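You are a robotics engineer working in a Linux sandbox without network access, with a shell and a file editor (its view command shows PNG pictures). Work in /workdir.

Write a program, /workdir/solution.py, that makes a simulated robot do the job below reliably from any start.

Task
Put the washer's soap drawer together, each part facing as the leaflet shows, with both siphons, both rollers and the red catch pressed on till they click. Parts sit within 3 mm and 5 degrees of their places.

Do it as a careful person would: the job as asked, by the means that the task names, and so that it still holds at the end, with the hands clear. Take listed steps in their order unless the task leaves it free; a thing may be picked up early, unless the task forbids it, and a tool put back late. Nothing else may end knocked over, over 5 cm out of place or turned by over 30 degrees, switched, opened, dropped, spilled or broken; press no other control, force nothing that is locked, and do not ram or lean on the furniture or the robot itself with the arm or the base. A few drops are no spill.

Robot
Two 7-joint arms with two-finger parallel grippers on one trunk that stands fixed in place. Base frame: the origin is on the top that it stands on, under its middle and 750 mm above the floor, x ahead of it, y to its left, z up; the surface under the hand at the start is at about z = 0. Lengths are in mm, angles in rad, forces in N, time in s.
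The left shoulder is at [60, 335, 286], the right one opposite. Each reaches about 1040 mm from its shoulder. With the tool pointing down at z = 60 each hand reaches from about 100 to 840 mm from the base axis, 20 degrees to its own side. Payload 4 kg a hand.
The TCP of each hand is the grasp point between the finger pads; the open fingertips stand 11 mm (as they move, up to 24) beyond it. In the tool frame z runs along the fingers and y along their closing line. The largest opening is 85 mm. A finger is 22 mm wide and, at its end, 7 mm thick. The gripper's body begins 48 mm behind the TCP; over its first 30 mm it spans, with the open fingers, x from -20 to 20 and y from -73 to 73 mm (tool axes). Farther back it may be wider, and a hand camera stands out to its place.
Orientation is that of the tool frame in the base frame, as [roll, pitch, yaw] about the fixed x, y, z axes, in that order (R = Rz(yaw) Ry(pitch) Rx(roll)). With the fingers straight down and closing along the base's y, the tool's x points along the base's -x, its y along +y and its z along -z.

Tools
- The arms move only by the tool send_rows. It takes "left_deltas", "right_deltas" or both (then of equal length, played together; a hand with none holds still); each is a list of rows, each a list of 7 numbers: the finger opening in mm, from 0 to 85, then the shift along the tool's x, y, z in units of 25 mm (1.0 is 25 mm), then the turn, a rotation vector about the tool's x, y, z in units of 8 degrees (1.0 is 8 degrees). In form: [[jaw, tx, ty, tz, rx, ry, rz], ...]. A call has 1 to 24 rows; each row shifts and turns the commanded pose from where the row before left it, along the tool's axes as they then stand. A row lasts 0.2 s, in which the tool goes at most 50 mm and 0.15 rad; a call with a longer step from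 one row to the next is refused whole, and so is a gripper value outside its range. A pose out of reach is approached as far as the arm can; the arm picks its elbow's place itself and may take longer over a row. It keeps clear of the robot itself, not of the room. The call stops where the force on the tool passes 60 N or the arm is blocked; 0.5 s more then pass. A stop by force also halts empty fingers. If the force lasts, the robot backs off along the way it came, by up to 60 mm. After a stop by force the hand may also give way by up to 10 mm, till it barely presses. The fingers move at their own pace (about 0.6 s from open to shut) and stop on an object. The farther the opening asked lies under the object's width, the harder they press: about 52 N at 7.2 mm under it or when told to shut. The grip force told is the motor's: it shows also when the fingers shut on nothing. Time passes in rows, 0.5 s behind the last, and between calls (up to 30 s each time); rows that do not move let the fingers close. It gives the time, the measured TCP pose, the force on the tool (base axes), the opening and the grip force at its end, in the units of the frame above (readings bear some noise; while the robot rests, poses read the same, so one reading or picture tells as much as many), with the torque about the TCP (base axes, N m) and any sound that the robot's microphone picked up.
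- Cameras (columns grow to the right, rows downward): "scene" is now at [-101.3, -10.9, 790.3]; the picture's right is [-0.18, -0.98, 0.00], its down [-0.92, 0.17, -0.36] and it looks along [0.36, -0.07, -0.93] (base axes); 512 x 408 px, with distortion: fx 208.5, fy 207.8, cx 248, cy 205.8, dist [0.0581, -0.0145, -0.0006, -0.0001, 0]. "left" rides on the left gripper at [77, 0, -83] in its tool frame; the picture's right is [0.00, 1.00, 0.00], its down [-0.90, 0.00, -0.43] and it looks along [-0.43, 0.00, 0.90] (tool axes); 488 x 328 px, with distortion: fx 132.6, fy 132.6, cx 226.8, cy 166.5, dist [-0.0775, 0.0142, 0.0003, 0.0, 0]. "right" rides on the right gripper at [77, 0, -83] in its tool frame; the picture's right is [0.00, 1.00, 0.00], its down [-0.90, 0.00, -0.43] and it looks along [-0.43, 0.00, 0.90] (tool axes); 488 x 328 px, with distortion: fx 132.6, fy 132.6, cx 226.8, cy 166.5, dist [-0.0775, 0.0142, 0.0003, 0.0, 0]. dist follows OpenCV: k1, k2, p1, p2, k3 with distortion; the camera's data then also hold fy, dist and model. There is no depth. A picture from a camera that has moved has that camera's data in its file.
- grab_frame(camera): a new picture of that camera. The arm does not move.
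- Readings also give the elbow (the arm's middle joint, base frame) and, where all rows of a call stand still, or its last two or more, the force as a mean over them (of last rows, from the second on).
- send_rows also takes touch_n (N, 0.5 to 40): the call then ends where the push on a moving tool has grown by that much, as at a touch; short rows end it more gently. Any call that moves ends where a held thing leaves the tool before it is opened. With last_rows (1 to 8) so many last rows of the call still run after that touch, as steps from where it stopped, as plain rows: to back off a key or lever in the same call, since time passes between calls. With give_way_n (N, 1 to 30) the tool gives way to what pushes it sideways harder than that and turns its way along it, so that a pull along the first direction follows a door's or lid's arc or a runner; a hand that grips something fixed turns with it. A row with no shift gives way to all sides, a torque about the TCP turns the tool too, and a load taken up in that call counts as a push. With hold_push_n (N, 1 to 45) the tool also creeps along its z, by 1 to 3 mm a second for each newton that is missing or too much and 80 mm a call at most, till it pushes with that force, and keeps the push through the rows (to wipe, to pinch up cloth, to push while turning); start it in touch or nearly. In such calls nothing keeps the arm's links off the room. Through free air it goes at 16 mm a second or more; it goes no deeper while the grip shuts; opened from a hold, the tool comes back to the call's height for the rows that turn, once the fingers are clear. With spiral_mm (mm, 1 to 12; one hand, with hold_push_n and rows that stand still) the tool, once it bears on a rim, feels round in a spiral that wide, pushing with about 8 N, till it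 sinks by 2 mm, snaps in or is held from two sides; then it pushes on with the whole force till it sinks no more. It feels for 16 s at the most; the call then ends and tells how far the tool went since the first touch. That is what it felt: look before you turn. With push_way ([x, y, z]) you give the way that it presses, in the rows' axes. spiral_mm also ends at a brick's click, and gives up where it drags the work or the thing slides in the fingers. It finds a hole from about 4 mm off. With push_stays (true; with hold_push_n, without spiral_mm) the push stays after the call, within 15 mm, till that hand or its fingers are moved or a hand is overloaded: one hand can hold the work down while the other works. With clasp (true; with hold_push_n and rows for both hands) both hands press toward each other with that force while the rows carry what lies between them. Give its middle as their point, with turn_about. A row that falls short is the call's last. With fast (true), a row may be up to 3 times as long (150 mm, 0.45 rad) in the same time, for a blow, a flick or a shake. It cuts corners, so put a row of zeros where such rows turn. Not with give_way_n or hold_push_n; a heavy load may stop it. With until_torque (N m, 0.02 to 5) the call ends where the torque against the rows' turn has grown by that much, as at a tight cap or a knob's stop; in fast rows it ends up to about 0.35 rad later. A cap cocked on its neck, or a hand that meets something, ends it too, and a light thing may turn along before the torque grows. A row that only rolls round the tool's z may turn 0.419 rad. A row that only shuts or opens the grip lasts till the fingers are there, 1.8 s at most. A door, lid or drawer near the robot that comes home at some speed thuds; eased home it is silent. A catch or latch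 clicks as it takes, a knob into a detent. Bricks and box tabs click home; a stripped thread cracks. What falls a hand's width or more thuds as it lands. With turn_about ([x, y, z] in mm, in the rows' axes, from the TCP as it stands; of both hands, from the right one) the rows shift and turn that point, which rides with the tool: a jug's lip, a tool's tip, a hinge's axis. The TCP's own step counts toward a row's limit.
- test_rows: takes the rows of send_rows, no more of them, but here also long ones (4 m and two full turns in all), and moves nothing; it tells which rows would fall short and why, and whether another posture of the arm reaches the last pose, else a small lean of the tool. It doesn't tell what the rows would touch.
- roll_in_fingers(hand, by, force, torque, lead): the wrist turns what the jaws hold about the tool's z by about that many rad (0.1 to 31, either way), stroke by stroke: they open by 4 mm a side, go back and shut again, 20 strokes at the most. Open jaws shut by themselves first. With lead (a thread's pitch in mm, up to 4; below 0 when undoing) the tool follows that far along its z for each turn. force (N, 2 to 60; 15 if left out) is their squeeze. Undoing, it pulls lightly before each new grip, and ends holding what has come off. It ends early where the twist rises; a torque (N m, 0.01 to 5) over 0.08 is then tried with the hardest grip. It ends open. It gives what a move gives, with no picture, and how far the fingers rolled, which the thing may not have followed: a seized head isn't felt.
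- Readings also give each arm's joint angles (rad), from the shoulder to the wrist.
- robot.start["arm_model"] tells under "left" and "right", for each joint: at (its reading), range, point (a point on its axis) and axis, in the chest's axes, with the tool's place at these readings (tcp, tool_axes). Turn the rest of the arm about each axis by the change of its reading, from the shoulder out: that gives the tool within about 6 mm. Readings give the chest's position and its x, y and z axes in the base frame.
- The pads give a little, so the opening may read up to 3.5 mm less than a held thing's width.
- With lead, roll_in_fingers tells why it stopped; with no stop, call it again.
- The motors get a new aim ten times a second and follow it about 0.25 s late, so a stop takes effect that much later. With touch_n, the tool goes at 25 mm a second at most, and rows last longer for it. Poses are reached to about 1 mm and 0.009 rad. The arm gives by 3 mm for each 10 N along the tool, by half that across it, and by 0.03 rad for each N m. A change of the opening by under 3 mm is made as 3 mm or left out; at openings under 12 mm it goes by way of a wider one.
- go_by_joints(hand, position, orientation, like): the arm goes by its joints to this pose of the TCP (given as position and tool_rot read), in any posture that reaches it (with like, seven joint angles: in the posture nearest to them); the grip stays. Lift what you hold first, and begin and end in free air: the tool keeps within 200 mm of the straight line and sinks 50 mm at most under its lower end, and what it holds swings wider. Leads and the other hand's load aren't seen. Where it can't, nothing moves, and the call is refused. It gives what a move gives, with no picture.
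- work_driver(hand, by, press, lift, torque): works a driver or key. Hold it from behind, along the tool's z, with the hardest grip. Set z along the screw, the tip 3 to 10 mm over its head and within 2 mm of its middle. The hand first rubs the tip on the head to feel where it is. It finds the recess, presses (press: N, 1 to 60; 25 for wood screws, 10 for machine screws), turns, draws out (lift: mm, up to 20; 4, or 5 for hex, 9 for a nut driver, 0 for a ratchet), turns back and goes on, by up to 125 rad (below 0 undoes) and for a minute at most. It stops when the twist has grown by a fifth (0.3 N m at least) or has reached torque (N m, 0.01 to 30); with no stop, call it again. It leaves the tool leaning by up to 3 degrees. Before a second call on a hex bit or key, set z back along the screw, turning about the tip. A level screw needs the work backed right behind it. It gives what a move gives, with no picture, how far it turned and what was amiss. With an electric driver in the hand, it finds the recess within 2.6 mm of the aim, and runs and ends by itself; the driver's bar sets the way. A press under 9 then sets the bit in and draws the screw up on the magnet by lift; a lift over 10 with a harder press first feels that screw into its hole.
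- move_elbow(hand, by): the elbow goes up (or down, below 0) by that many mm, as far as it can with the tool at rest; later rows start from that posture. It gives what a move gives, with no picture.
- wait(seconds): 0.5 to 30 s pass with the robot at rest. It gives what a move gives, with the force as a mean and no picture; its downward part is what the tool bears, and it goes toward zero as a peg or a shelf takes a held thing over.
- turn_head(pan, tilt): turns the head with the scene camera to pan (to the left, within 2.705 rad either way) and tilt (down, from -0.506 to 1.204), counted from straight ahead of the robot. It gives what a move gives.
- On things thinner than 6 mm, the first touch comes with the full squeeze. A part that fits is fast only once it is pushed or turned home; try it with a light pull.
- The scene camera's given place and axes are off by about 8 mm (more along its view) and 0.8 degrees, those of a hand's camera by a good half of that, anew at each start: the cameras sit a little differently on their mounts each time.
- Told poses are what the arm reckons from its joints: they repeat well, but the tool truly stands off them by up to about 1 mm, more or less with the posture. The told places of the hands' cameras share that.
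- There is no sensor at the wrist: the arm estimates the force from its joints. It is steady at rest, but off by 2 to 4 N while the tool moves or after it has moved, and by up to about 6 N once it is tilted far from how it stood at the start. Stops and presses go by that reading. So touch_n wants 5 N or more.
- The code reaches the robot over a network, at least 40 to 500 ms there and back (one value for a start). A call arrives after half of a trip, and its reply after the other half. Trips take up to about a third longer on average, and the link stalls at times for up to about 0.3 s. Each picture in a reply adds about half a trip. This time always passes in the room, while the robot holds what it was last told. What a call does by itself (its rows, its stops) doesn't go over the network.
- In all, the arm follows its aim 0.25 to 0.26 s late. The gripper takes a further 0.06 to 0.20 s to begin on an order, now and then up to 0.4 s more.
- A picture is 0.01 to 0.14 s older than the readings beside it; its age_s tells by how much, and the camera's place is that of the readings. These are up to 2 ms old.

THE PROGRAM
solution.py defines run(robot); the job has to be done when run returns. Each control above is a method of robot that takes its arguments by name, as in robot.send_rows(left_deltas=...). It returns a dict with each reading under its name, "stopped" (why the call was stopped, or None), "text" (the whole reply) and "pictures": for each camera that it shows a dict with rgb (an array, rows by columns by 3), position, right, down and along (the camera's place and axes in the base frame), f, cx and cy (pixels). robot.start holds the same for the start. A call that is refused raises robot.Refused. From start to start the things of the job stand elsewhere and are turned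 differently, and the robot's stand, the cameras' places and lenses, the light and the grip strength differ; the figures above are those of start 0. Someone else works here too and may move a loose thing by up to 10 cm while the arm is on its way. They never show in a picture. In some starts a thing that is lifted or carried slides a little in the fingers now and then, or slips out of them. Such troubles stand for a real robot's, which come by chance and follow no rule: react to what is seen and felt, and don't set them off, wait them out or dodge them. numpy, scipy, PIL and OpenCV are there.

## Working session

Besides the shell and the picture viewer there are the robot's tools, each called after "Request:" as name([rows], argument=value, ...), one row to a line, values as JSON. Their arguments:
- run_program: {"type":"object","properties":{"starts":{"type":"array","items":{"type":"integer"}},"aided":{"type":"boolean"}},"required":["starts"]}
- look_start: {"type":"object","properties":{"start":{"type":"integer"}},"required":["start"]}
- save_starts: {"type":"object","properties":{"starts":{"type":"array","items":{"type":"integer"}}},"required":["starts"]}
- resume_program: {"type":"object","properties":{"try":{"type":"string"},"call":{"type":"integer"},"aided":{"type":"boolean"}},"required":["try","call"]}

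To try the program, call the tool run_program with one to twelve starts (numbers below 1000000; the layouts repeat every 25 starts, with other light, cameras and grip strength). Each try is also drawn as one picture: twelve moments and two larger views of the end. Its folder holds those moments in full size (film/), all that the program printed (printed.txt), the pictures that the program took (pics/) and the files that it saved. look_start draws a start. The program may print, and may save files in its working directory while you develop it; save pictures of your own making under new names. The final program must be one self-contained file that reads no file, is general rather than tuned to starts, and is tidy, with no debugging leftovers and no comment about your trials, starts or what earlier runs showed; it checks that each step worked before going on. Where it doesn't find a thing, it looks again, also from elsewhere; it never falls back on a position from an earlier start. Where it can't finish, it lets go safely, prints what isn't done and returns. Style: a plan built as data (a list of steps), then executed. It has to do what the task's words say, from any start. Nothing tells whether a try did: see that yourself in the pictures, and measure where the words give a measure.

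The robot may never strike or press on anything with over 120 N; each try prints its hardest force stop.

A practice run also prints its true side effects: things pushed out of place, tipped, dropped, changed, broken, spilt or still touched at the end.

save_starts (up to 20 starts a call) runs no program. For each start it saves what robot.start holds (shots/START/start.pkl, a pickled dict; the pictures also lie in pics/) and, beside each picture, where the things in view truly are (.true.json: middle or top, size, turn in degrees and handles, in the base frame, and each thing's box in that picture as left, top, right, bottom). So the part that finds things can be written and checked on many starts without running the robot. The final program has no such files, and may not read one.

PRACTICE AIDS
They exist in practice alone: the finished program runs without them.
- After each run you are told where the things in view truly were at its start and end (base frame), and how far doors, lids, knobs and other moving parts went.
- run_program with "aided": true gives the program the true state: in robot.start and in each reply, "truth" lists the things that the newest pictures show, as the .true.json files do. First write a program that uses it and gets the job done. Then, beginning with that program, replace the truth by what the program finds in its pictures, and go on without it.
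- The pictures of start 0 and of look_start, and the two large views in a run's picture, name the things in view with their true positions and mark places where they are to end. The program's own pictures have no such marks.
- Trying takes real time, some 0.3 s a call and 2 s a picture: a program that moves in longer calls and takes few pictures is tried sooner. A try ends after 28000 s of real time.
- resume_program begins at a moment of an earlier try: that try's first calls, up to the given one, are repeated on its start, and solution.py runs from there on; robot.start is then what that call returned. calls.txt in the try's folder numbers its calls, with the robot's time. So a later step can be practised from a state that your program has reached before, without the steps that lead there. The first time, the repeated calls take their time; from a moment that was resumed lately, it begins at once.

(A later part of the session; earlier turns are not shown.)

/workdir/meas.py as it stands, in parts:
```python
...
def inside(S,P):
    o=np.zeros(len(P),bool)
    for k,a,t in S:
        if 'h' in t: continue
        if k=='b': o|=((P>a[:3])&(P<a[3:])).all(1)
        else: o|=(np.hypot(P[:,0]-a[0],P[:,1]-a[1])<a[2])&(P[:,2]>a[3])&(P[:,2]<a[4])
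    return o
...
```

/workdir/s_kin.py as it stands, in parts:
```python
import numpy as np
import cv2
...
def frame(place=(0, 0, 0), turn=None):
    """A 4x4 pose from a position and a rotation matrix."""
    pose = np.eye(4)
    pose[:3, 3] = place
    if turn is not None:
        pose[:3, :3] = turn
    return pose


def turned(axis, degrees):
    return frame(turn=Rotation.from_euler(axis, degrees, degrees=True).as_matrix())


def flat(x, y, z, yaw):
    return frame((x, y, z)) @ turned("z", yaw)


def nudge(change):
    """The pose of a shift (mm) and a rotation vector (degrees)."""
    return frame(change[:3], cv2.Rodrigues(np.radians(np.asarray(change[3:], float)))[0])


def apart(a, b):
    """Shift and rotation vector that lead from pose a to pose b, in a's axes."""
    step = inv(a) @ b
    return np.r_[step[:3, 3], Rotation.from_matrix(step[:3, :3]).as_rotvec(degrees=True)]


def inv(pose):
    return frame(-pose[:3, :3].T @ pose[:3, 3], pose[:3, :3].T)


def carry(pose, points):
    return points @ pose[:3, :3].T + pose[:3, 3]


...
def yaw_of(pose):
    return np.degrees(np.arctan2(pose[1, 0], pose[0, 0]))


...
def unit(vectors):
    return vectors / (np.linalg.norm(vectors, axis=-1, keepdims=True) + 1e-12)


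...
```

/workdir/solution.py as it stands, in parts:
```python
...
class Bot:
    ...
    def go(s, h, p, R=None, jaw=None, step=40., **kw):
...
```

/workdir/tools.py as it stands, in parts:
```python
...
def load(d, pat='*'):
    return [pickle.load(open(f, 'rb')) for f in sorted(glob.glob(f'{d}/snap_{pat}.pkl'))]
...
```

View /workdir/v/a.png

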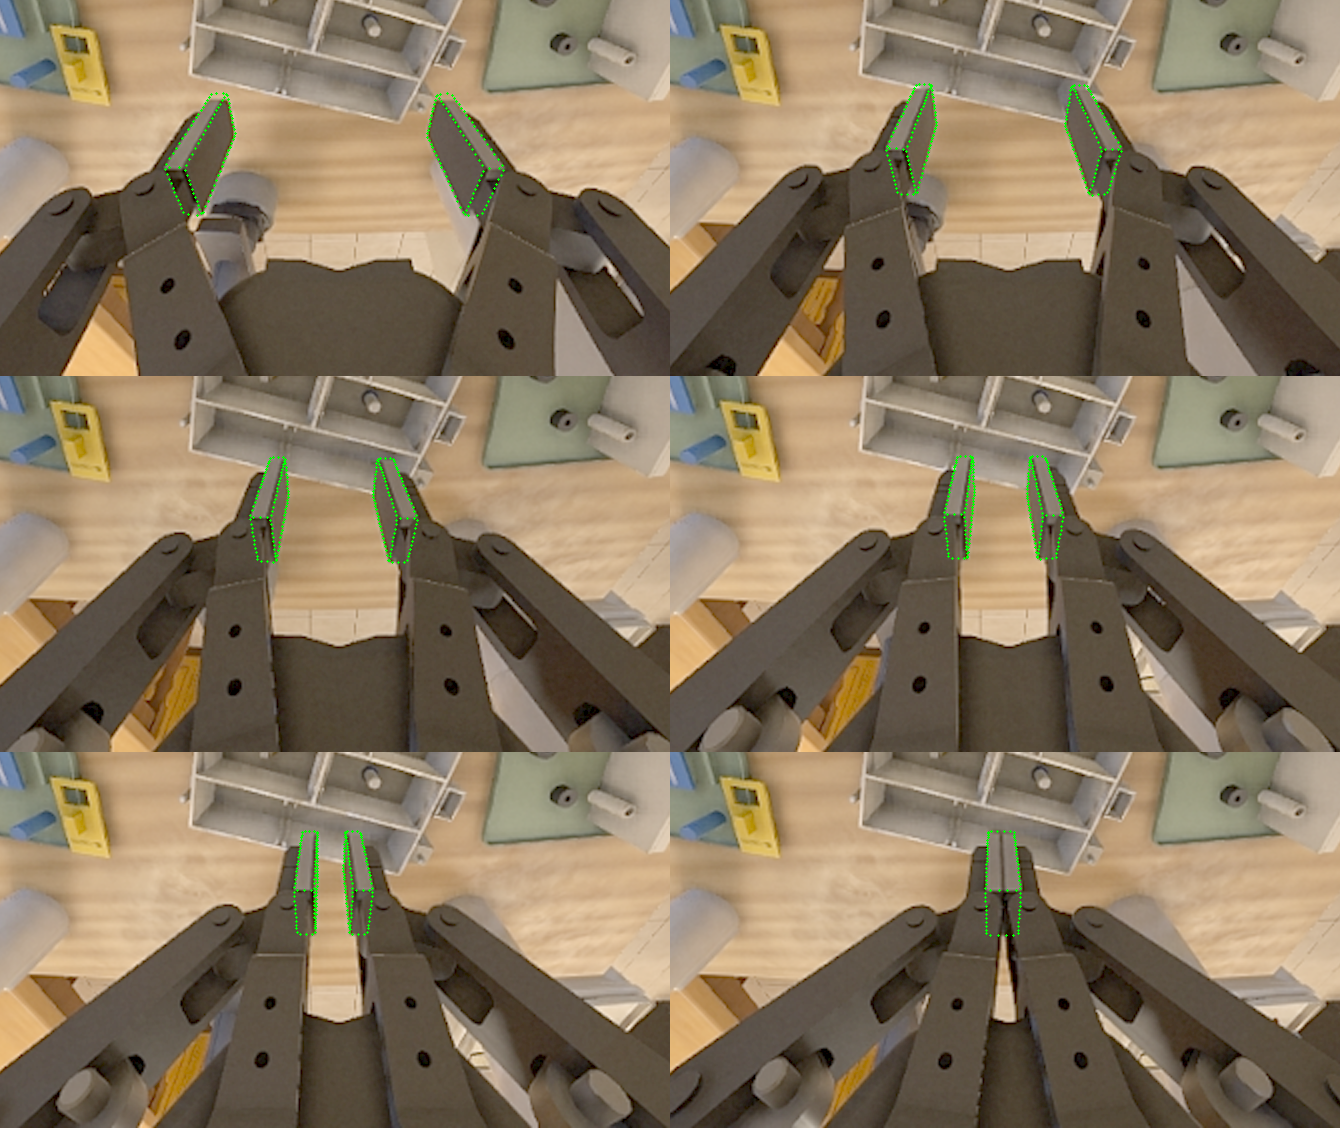

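```bash
cd /workdir
cat > s_shape.py <<'E'


# ---------------------------------------------------------------- shapes

class Shape:
    """A rigid thing made of boxes (x0, x1, y0, y1, z0, z1) and upright rods (x, y, radius, z0, z1).

    Walls are boxes whose top is lighter than their sides; bores are circles (x, y, radius, z, facing).
    """

    def __init__(self, boxes=(), rods=(), walls=(), bores=(), spacing=3.0):
        blocks = np.array([*walls, *boxes], float).reshape(-1, 3, 2)
        self.low, self.high = blocks.min(2), blocks.max(2)
        self.rods = np.array(rods, float).reshape(-1, 5)
        self.spacing = spacing
        rows = [row for k in range(len(blocks)) for row in self._box_edges(k, k < len(walls))]
        for x, y, radius, z0, z1 in self.rods:
            rows += self._ring(x, y, radius, z0, -1, z1 - z0) + self._ring(x, y, radius, z1, 1, z1 - z0)
        rows = np.array(rows)
        point, side, cap = rows[:, :3], 0.2 * rows[:, 6:9], 0.2 * rows[:, 9:12]
        buried = np.any([self.gap(point + step) < 0 for step in (side + cap, side - cap, cap - side)], 0)
        holes = [row for x, y, radius, z, facing in bores for row in self._ring(x, y, radius, z, facing, 99)]
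        self.edges = np.array([*rows[~buried], *holes])
        self.points = self.edges[:, :3]
        self.middle = (self.points.min(0) + self.points.max(0)) / 2
        self.radius = np.linalg.norm(self.points - self.middle, axis=1).max()

    def _box_edges(self, k, light_top):
        """Rows of: point, direction, the two faces' normals, those faces' widths, light-top flag."""
        low, size, axes = self.low[k], self.high[k] - self.low[k], np.eye(3)
        for along, u, v in ((0, 1, 2), (1, 0, 2), (2, 0, 1)):
            count = max(1, round(size[along] / self.spacing))
            for a, b, i in np.ndindex(2, 2, count):
                point = low + size * ((i + 0.5) / count * axes[along] + a * axes[u] + b * axes[v])
                yield np.r_[point, axes[along], (2 * a - 1) * axes[u], (2 * b - 1) * axes[v],
                            size[v], size[u], light_top and v == 2 and b]

    def _ring(self, x, y, radius, z, facing, height):
        angles = np.linspace(0, 2 * np.pi, max(8, round(9 * radius / self.spacing)), endpoint=False)
        return [np.r_[x + radius * c, y + radius * s, z, -s, c, 0, c, s, 0, 0, 0, facing, height, 2 * radius, 0]
                for c, s in zip(np.cos(angles), np.sin(angles))]

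    def gap(self, points):
        """Distance of points from the surface, below 0 inside."""
        points = points[..., None, :]
        over = np.maximum(self.low - points, points - self.high)
        x, y, radius, z0, z1 = self.rods.T
        rod = np.stack([np.hypot(points[..., 0] - x, points[..., 1] - y) - radius,
                        np.maximum(z0 - points[..., 2], points[..., 2] - z1)], -1)
        gaps = [np.linalg.norm(np.maximum(part, 0), axis=-1) + np.minimum(part.max(-1), 0) for part in (over, rod)]
        return np.concatenate(gaps, -1).min(-1)

    def hides(self, points, eye, grow=-0.1):
        """Whether the shape lies between each point and the eye."""
        ray = eye - points
        ray = np.where(np.abs(ray) < 1e-6, 1e-6, ray)
        enter, leave = np.zeros((len(points), 1)), np.ones((len(points), 1))
        for axis in range(3):
            a = (self.low[:, axis] - grow - points[:, axis, None]) / ray[:, axis, None]
            b = (self.high[:, axis] + grow - points[:, axis, None]) / ray[:, axis, None]
            enter, leave = np.maximum(enter, np.minimum(a, b)), np.minimum(leave, np.maximum(a, b))
        hidden = (leave > enter).any(1)
        for x, y, radius, z0, z1 in self.rods:
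            offset = points[:, :2] - (x, y)
            square, half = (ray[:, :2] ** 2).sum(1), (offset * ray[:, :2]).sum(1)
            root = np.sqrt(np.maximum(half ** 2 - square * ((offset ** 2).sum(1) - (radius + grow) ** 2), 0))
            a, b = (z0 - grow - points[:, 2]) / ray[:, 2], (z1 + grow - points[:, 2]) / ray[:, 2]
            enter = np.maximum(np.maximum((-half - root) / square, np.minimum(a, b)), 0)
            hidden |= np.minimum(np.minimum((root - half) / square, np.maximum(a, b)), 1) > enter
        return hidden

    def outline(self, eye, focal):
        """Edge points that show from the eye: places, directions, outward normals and kinds.

        The kind is 1 on a contour, 0 on a crease, and 2 more at the light top of a wall.
        """
        edges = self.edges
        ray = eye - self.points
        scale = focal / (ray ** 2).sum(1)
        side, cap = (ray * edges[:, 6:9]).sum(1), (ray * edges[:, 9:12]).sum(1)
        side_px, cap_px = side * scale * edges[:, 12], cap * scale * edges[:, 13]
        contour = (side > 0) != (cap > 0)
        crease = (side_px > 3) & (cap_px > np.where(edges[:, 14] > 0, 1.2, 3))
        keep = contour | crease
        outward = np.where((side > 0)[:, None] & contour[:, None], edges[:, 9:12], edges[:, 6:9])
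        rows = [np.c_[edges[:, :6], outward, contour + 2 * edges[:, 14]][keep]]
        for x, y, radius, z0, z1 in self.rods:
            toward = eye[:2] - (x, y)
            if np.hypot(*toward) > 1.2 * radius:
                heights = np.arange(z0 + 1, z1, self.spacing / 1.5)
                for sign in (1, -1):
                    angle = np.arctan2(toward[1], toward[0]) + sign * np.arccos(radius / np.hypot(*toward))
                    c, s = np.cos(angle), np.sin(angle)
                    rows.append(np.array([[x + radius * c, y + radius * s, z, 0, 0, 1, c, s, 0, 1] for z in heights]))
        rows = np.concatenate(rows)
        rows = rows[~self.hides(rows[:, :3], eye)]
        return rows[:, :3], rows[:, 3:6], rows[:, 6:9], rows[:, 9].astype(int)


def fence(x0, x1, y0, y1, thick, z0, z1):
    return [(x0, x0 + thick, y0, y1, z0, z1), (x1 - thick, x1, y0, y1, z0, z1),
            (x0, x1, y0, y0 + thick, z0, z1), (x0, x1, y1 - thick, y1, z0, z1)]


def gate_shape(width):
    return Shape([(-width / 2, width / 2, -2, 2, 0, 55), (-13, 13, -2, 2, 55, 75)])


def tip_reach(opening):
    """How far the fingertips stand beyond the TCP."""
    return 24 - 13 * (opening / 85) ** 2.5


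@functools.lru_cache(maxsize=None)
def hand_shape(opening):
    """Fingers, links, gripper body and camera in the tool frame, for a whole number of mm of opening."""
    half, tip = opening / 2, tip_reach(opening)
    finger = [(11, half, half + 7, 37.5, 0), (8, half + 7, half + 14, 42, 14), (14, half, half + 22, 58, 37),
              (20, max(4, half - 14), half + 20, 90, 52), (12, half + 14, half + 36, 80, 42)]
    boxes = [(-wide, wide, side * inner, side * outer, tip - back, tip - front)
             for wide, inner, outer, back, front in finger for side in (1, -1)]
    boxes += [(-20, 20, -73, 73, -78, -48), (-38, 38, -42, 42, -150, -78)]
    return Shape(boxes, spacing=8)


CAMERA_HOUSING = Shape([(45, 100, -50, 50, -120, -66)], spacing=20)
TRUNK = Shape(rods=[(0, 0, 48, 0, 900), (60, 330, 50, 0, 340), (60, -330, 50, 0, 340)], spacing=25)

# The drawer's frame: origin under the middle of its box, y toward the rear, where the rollers go.
BODY = Shape(
    walls=[*fence(-90, 90, -110, 110, 3, 0, 60), (-22, -19, -110, 110, 0, 60), (33, 36, -110, 110, 0, 60),
           (-19, 33, -1.5, 1.5, 0, 60), *fence(-15.8, 15.8, 113.1, 132.8, 2.1, 0, 60)],
    boxes=[(-90, 90, -110, 110, 0, 3), (-80, -56, 110, 140, 0, 46), (56, 80, 110, 140, 0, 46),
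           (-78, -58, -132, -110, 0, 10), (58, 78, -132, -110, 0, 10)],
    rods=[(7, 54.25, 6, 3, 35), (7, -54.25, 4.7, 3, 35), (-68, 127, 3, 46, 57.5), (68, 127, 3, 46, 57.5),
          (-68, -122, 4, 10, 49), (68, -122, 4, 10, 49)],
    spacing=5)
SIPHON = Shape(rods=[(0, 0, 9.4, 0, 40)])
COVER = Shape([(-25.5, 25.5, -52, -43.2, 0, 4), (-25.5, 25.5, -20.2, 52, 0, 4), (-25.5, -15.9, -52, 52, 0, 4),
               (15.9, 25.5, -52, 52, 0, 4), (-5.8, 5.8, -12.8, 12.8, 4, 20)])
WIDE_GATE, NARROW_GATE = gate_shape(64), gate_shape(50)
ROLLER = Shape(rods=[(0, 0, 12, 0, 14)], bores=[(0, 0, 3.3, 14, 1), (0, 0, 3.3, 0, -1)], spacing=2.5)
CATCH = Shape([(-12, 12, -6, 6, 0, 30), (-9.2, 9.2, -21.6, -6, 25.5, 29.5)], spacing=2)
PANEL = Shape([(-105, 105, -28.7, -11.3, 0, 74)], [(x, 0, 8, 9, 50.3) for x in (-68, 68)],
              bores=[(x, 0, 4.3, 50.3, 1) for x in (-68, 68)], spacing=4)
TRAY = Shape([(-100, 100, -130, 130, 0, 4), *fence(-100, 100, -130, 130, 3, 0, 12)], spacing=6)
LEAFLET = Shape([(-210, 210, -3, 0, 0, 328)], spacing=10)
LEAFLET_LEAN = turned("x", -36)
E
sed -i 's/^import numpy as np$/import functools\nfrom dataclasses import dataclass, field\n\nimport cv2\nimport numpy as np/; 0,/^import cv2$/b; /^import cv2$/d' s_kin.py; head -12 s_kin.py
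cat > s_see.py <<'E'


# ---------------------------------------------------------------- pictures and edge fitting

class Lens:
    """What is learnt about one hand camera: how it sits on its mount, and what it shows as white."""

    def __init__(self):
        self.mount = np.zeros(6)
        self.white = np.array([1.16, 1.0, 0.82])


class View:
    """One picture of a hand camera, with the hand's state at that time."""

    def __init__(self, picture, lens, tool, opening):
        self.rgb = np.asarray(picture["rgb"], np.float32)
        axes = np.stack([picture["right"], picture["down"], picture["along"]], 1)
        self.told = frame(picture["position"], Rotation.from_matrix(axes).as_matrix())
        self.focal = np.array([picture["f"], picture.get("fy", picture["f"])])
        self.centre = np.array([picture["cx"], picture["cy"]])
        self.dist = np.array(picture.get("dist", np.zeros(5)), float)
        self.lens, self.tool, self.opening = lens, tool, opening

    @property
    def pose(self):
        return self.told @ nudge(self.lens.mount)

    def pixels(self, points):
        """Pixel places of points given in the camera's frame."""
        depth = np.maximum(points[..., 2], 1e-3)
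        x, y = np.clip(points[..., 0] / depth, -3, 3), np.clip(points[..., 1] / depth, -3, 3)
        k1, k2, p1, p2, k3 = self.dist
        r2 = x * x + y * y
        radial = 1 + r2 * (k1 + r2 * (k2 + r2 * k3))
        bent = np.stack([x * radial + 2 * p1 * x * y + p2 * (r2 + 2 * x * x),
                         y * radial + p1 * (r2 + 2 * y * y) + 2 * p2 * x * y], -1)
        return bent * self.focal + self.centre

    def within(self, pixels, border=4):
        return ((pixels > border) & (pixels < np.array(self.rgb.shape[1::-1]) - 1 - border)).all(-1)

    def blockers(self, others=()):
        return [(hand_shape(round(self.opening)), self.tool), *others]

    def trace(self, shape, pose, others=()):
        """The shape's visible edge points: camera-frame places, pixels, pixel normals, slopes and kinds.

        A slope tells how many pixels the edge moves outward as its point moves by 1 mm along each camera axis.
        """
        camera = self.pose
        points, along, outward, kinds = shape.outline((inv(pose) @ camera)[:3, 3], self.focal[0])
        to_camera = inv(camera) @ pose
        seen = carry(to_camera, points)
        pixels = self.pixels(seen)
        keep = self.within(pixels) & (seen[:, 2] > 20) & (carry(pose, points)[:, 2] > -1.5)
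        for other, place in self.blockers(others):
            local = inv(place)
            keep[keep] = ~other.hides(carry(local @ pose, points[keep]), (local @ camera)[:3, 3], 0.8)
        seen, pixels, turn = seen[keep], pixels[keep], to_camera[:3, :3]
        along, outward = along[keep] @ turn.T, outward[keep] @ turn.T
        across = unit(np.cross(seen, along))
        across *= np.where((across * outward).sum(1) < 0, -1, 1)[:, None]
        tangent = unit(self.pixels(seen + 0.1 * along) - pixels)
        normals = tangent[:, ::-1] * (1, -1)
        gain = ((self.pixels(seen + 0.1 * across) - pixels) * normals).sum(1) / 0.1
        return seen, pixels, normals * np.sign(gain)[:, None], across * np.abs(gain)[:, None], kinds[keep]

    def sample(self, image, pixels, mode=cv2.INTER_LINEAR):
        return cv2.remap(image, pixels.astype(np.float32), None, mode, borderMode=cv2.BORDER_REPLICATE)

    def edges_near(self, pixels, normals, light_inside, window):
        """Offset (px, outward) and contrast of the likeliest edge within the window round each point."""
        step = 0.25 if window < 3 else 0.5
        lag = round(1 / step)
        offsets = np.arange(-window - 1, window + 1.01, step)
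        line = pixels[:, None] + offsets[:, None] * normals[:, None]
        aside = (normals[:, ::-1] * (1, -1))[:, None]
        profile = sum(self.sample(self.rgb, line + k * aside, cv2.INTER_CUBIC) for k in (-1.2, 0, 1.2)) / 3
        change = profile[:, lag:] - profile[:, :-lag]
        offsets = offsets[:-lag] + 0.5
        size = np.sqrt((change ** 2).sum(2))
        peaks = (size[:, 1:-1] >= size[:, :-2]) & (size[:, 1:-1] > size[:, 2:])
        peaks &= ~light_inside[:, None] | (change[:, 1:-1].sum(2) < 0)
        contrast = size / np.sqrt(profile.mean((1, 2)) + 10)[:, None]
        merit = peaks * np.minimum(contrast[:, 1:-1], 4) * np.exp(-0.5 * (offsets[1:-1] / (0.6 * window)) ** 2)
        rows, best = np.arange(len(pixels)), merit.argmax(1) + 1
        before, top, after = (size[rows, best + k] for k in (-1, 0, 1))
        fine = 0.5 * step * (before - after) / np.minimum(before - 2 * top + after, -1e-6)
        found = merit.max(1) > 0
        return np.where(found, offsets[best] + fine, 0), found * contrast[rows, best]


FREE = np.array([20.0, 20, 20, 20, 20, 20])
STANDING = np.array([20.0, 20, 0.05, 0.02, 0.02, 20])
MOUNT_SPREAD = np.array([5.0, 5, 5, 0.5, 0.5, 0.5])
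WIDE, NARROW = (8, 6, 5, 4, 3, 2, 1.5, 1.5), (3, 2, 1.5, 1.5)


def fit(shape, pose, views, spread, windows=NARROW, others=(), pivot=None, calibrate=False):
    """Moves a shape till its edges lie on those in the pictures; gives the pose and the share that matches.

    `spread` tells how far (mm, degrees) it may be off along and about the axes of `pivot`.
    With `calibrate`, the mount of the views' camera is fitted too.
    """
    pivot = pose @ frame(shape.middle) if pivot is None else pivot
    start, change, support = inv(pivot) @ pose, np.zeros(6), 0.0
    lens = views[0].lens
    spread = np.r_[spread, MOUNT_SPREAD if calibrate else np.full(6, 1e-4)]
    for window in windows:
        normal = np.diag(1 / spread ** 2)
        pull = -normal @ np.r_[change, lens.mount * calibrate]
        matched = count = 0
        for view in views:
            seen, pixels, normals, slopes, kinds = view.trace(shape, pose, others)
            if len(seen) < 4:
                continue
            offsets, contrast = view.edges_near(pixels, normals, kinds > 1, window)
            weights = np.clip(contrast / 0.5 - 0.8, 0, 1) / (1 + (offsets / (0.3 * window)) ** 2)
            to_pivot = inv(pivot @ nudge(change)) @ view.pose
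            local = slopes @ to_pivot[:3, :3].T
            rows = np.c_[local, np.radians(np.cross(carry(to_pivot, seen), local)),
                         -slopes, -np.radians(np.cross(seen, slopes))]
            normal += (rows * weights[:, None]).T @ rows
            pull += rows.T @ (weights * offsets)
            matched += ((contrast > 0.55) & (np.abs(offsets) < 0.8)).sum()
            count += len(seen)
        step = np.linalg.solve(normal, pull)
        change = change + step[:6]
        if calibrate:
            lens.mount = lens.mount + step[6:]
        pose, support = pivot @ nudge(change) @ start, matched / max(count, 12)
    return pose, support
E
cat > t1.py <<'E'
exec(open('s_kin.py').read()+open('s_shape.py').read()+open('s_see.py').read())
import tools,time
np.set_printoptions(suppress=True,precision=2,linewidth=150)
CAM=frame((77.4,0,-82.7),np.array([[0, 1, 0], [-.9023, 0, -.4312], [-.4312, 0, .9023]]).T)
L=Lens()
def mk(s):
    v=View(s,L,None,85); v.tool=v.told@inv(CAM); return v
V=[mk(s) for s in tools.load('runs/007_start1')]
t=time.time(); p,s=fit(BODY,flat(309,-121,0,164),[V[i] for i in (0,7,17,24)],STANDING,(8,8,6,6,5,4,3,2,1.5,1.5),calibrate=True); print(p[:3,3],yaw_of(p),s,L.mount,time.time()-t)
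p,s=fit(BODY,p,V,STANDING,NARROW,calibrate=True); print(p[:3,3],yaw_of(p),s,L.mount)
print(np.array([np.r_[apart(p,(r:=fit(BODY,p,[v],STANDING))[0])[[0,1,5]],r[1]] for v in V]).T)
E
python3 t1.py
```

```text
import functools
from dataclasses import dataclass, field

import cv2
import numpy as np
import cv2
from scipy import ndimage
from scipy.spatial.transform import Rotation

HANDS = ("left", "right")
UP = np.array([0.0, 0.0, 1.0])

[ 308.75 -122.12    0.  ] 164.1039239230264 0.9440842787682334 [-2.48  1.97  5.89 -0.36 -0.13 -0.01] 0.16809535026550293
[ 308.76 -122.11   -0.03] 164.43853708259888 0.912377259365814 [-3.03  1.77  6.04 -0.35  0.01 -0.28]
[[ 0.21  0.13 -0.3  -0.18  0.02  0.15 -0.18  0.02 -0.09 -0.02  0.19 -0.07  0.13  0.06 -0.06 -0.35 -0.56 -0.4   0.14 -0.13  0.1  -0.06  0.07  0.05
   0.32  0.07  0.18  0.04 -0.1  -0.05 -0.25 -0.24 -0.07  0.15]
 [ 0.11  0.14 -0.3   0.12 -0.02 -0.05 -0.04  0.11 -0.16 -0.04  0.27 -0.12 -0.03 -0.12  0.03  0.19 -0.09 -0.21  0.17  0.16 -0.19  0.13  0.13  0.
  -0.02  0.06 -0.03 -0.19  0.19 -0.18 -0.14 -0.22  0.11  0.1 ]
 [ 0.05 -0.01 -0.02  0.05 -0.01  0.08  0.03 -0.04 -0.04 -0.03 -0.07 -0.11  0.03 -0.07 -0.05 -0.1  -0.07 -0.08  0.05  0.01 -0.03 -0.01  0.03  0.03
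  -0.05  0.03  0.06 -0.   -0.06 -0.04 -0.05 -0.06 -0.05 -0.07]
 [ 0.94  0.94  0.9   0.89  0.85  0.91  0.88  0.95  0.91  0.88  0.94  0.92  0.93  0.89  0.88  0.9   0.91  0.93  0.92  0.98  0.95  0.9   0.98  0.93
   0.95  0.92  0.94  0.95  0.96  0.92  0.94  0.91  0.89  0.92]]
```

```bash
cd /workdir && ls && cat s_kin.py
```

```text
body0.pkl
body1.pkl
g1.py
he24.pkl
k1.py
lib0.py
m_body.py
m_body2.py
m_body3.py
m_parts.py
m_trim.py
m_trim2.py
main.py
meas.py
pics
runs
s_kin.py
s_see.py
s_shape.py
shots
solution.py
start0
t1.py
tab.py
tools.py
v
import functools
from dataclasses import dataclass, field

import cv2
import numpy as np
import cv2
from scipy import ndimage
from scipy.spatial.transform import Rotation

HANDS = ("left", "right")
UP = np.array([0.0, 0.0, 1.0])


# ---------------------------------------------------------------- geometry

def frame(place=(0, 0, 0), turn=None):
    """A 4x4 pose from a position and a rotation matrix."""
    pose = np.eye(4)
    pose[:3, 3] = place
    if turn is not None:
        pose[:3, :3] = turn
    return pose


def turned(axis, degrees):
    return frame(turn=Rotation.from_euler(axis, degrees, degrees=True).as_matrix())


def flat(x, y, z, yaw):
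    return frame((x, y, z)) @ turned("z", yaw)


def nudge(change):
    """The pose of a shift (mm) and a rotation vector (degrees)."""
    return frame(change[:3], cv2.Rodrigues(np.radians(np.asarray(change[3:], float)))[0])


def apart(a, b):
    """Shift and rotation vector that lead from pose a to pose b, in a's axes."""
    step = inv(a) @ b
    return np.r_[step[:3, 3], Rotation.from_matrix(step[:3, :3]).as_rotvec(degrees=True)]


def inv(pose):
    return frame(-pose[:3, :3].T @ pose[:3, 3], pose[:3, :3].T)


def carry(pose, points):
    return points @ pose[:3, :3].T + pose[:3, 3]


def raised(pose, height):
    return frame((0, 0, height)) @ pose


def yaw_of(pose):
    return np.degrees(np.arctan2(pose[1, 0], pose[0, 0]))


def lean_of(pose):
    return np.degrees(np.arccos(np.clip(pose[2, 2], -1, 1)))


def unit(vectors):
    return vectors / (np.linalg.norm(vectors, axis=-1, keepdims=True) + 1e-12)


POINTING_DOWN = turned("y", 180)


# ---------------------------------------------------------------- arm kinematics

class Chain:
    """Forward and inverse kinematics of one arm, for many postures at once."""

    def __init__(self, model, chest):
        self.at = np.array(model["at"])
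        self.limits = np.array(model["range"])
        self.points = carry(chest, np.array(model["point"]))
        self.axes = unit(np.array(model["axis"])) @ chest[:3, :3].T
        self.tool = chest @ frame(model["tcp"], Rotation.from_matrix(np.array(model["tool_axes"]).T).as_matrix())
        self.cross = np.array([np.cross(np.eye(3), axis) for axis in self.axes])

    def forward(self, joints):
        """Tool poses, joint places and joint axes for an array of postures."""
        change = np.atleast_2d(joints) - self.at
        turn = np.tile(np.eye(3), (len(change), 1, 1))
        shift = np.zeros((len(change), 3))
        points, axes = [], []
        for j, cross in enumerate(self.cross):
            points.append(turn @ self.points[j] + shift)
            axes.append(turn @ self.axes[j])
            angle = change[:, j, None, None]
            turn = turn @ (np.eye(3) + np.sin(angle) * cross + (1 - np.cos(angle)) * (cross @ cross))
            shift = points[-1] - turn @ self.points[j]
        tools = np.tile(np.eye(4), (len(change), 1, 1))
        tools[:, :3, :3] = turn @ self.tool[:3, :3]
        tools[:, :3, 3] = turn @ self.tool[:3, 3] + shift
        return tools, np.stack(points, 1), np.stack(axes, 1)

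    def inverse(self, tools, swivel=0.0):
        """Elbow-up postures for tool poses, with the third joint at `swivel`; NaN where there is none."""
        tools = np.asarray(tools).reshape(-1, 4, 4)
        straight = self.forward(np.zeros(7))
        corner = straight[1][0]
        upper, fore, hand = corner[3, 2] - corner[1, 2], corner[5, 2] - corner[3, 2], straight[0][0, 2, 3] - corner[5, 2]
        sense = straight[2][0, 0, 2]
        reach = tools[:, :3, 3] - hand * tools[:, :3, 2] - corner[1]
        span = np.linalg.norm(reach, axis=1)
        bend = np.arccos(np.clip((span ** 2 - upper ** 2 - fore ** 2) / (2 * upper * fore), -0.95, 0.995))
        azimuth = np.arctan2(reach[:, 1], reach[:, 0])
        joints = np.zeros((len(tools), 7))
        joints[:, 0] = sense * azimuth
        joints[:, 1] = np.arccos(reach[:, 2] / span) - np.arctan2(fore * np.sin(bend), upper + fore * np.cos(bend))
        joints[:, 3] = bend
        joints[:, 5] = np.pi - joints[:, 1] - bend
        joints[:, 6] = sense * (np.arctan2(tools[:, 1, 0], tools[:, 0, 0]) - azimuth)
        free = [0, 1, 3, 4, 5, 6]
        for k in range(14):
            joints[:, 2] = np.asarray(swivel) * min(1.0, k / 4)
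            now, points, axes = self.forward(joints)
            miss = np.c_[(tools[:, :3, 3] - now[:, :3, 3]) / 300,
                         0.5 * np.cross(now[:, :3, :3], tools[:, :3, :3], axis=1).sum(2)]
            slopes = np.concatenate([np.cross(axes, now[:, None, :3, 3] - points) / 300, axes], 2)[:, free]
            normal = slopes @ slopes.transpose(0, 2, 1) + 1e-4 * np.eye(6)
            joints[:, free] += np.clip(np.linalg.solve(normal, slopes @ miss[..., None])[..., 0], -0.4, 0.4)
        joints = (joints + np.pi) % (2 * np.pi) - np.pi
        joints[np.abs(miss).max(1) > 2e-3] = np.nan
        return joints

    def slack(self, joints):
        """How far (rad) each posture stays from the nearest end of a joint's range."""
        return np.nan_to_num(np.minimum(joints - self.limits[:, 0], self.limits[:, 1] - joints).min(-1), nan=-9)
```

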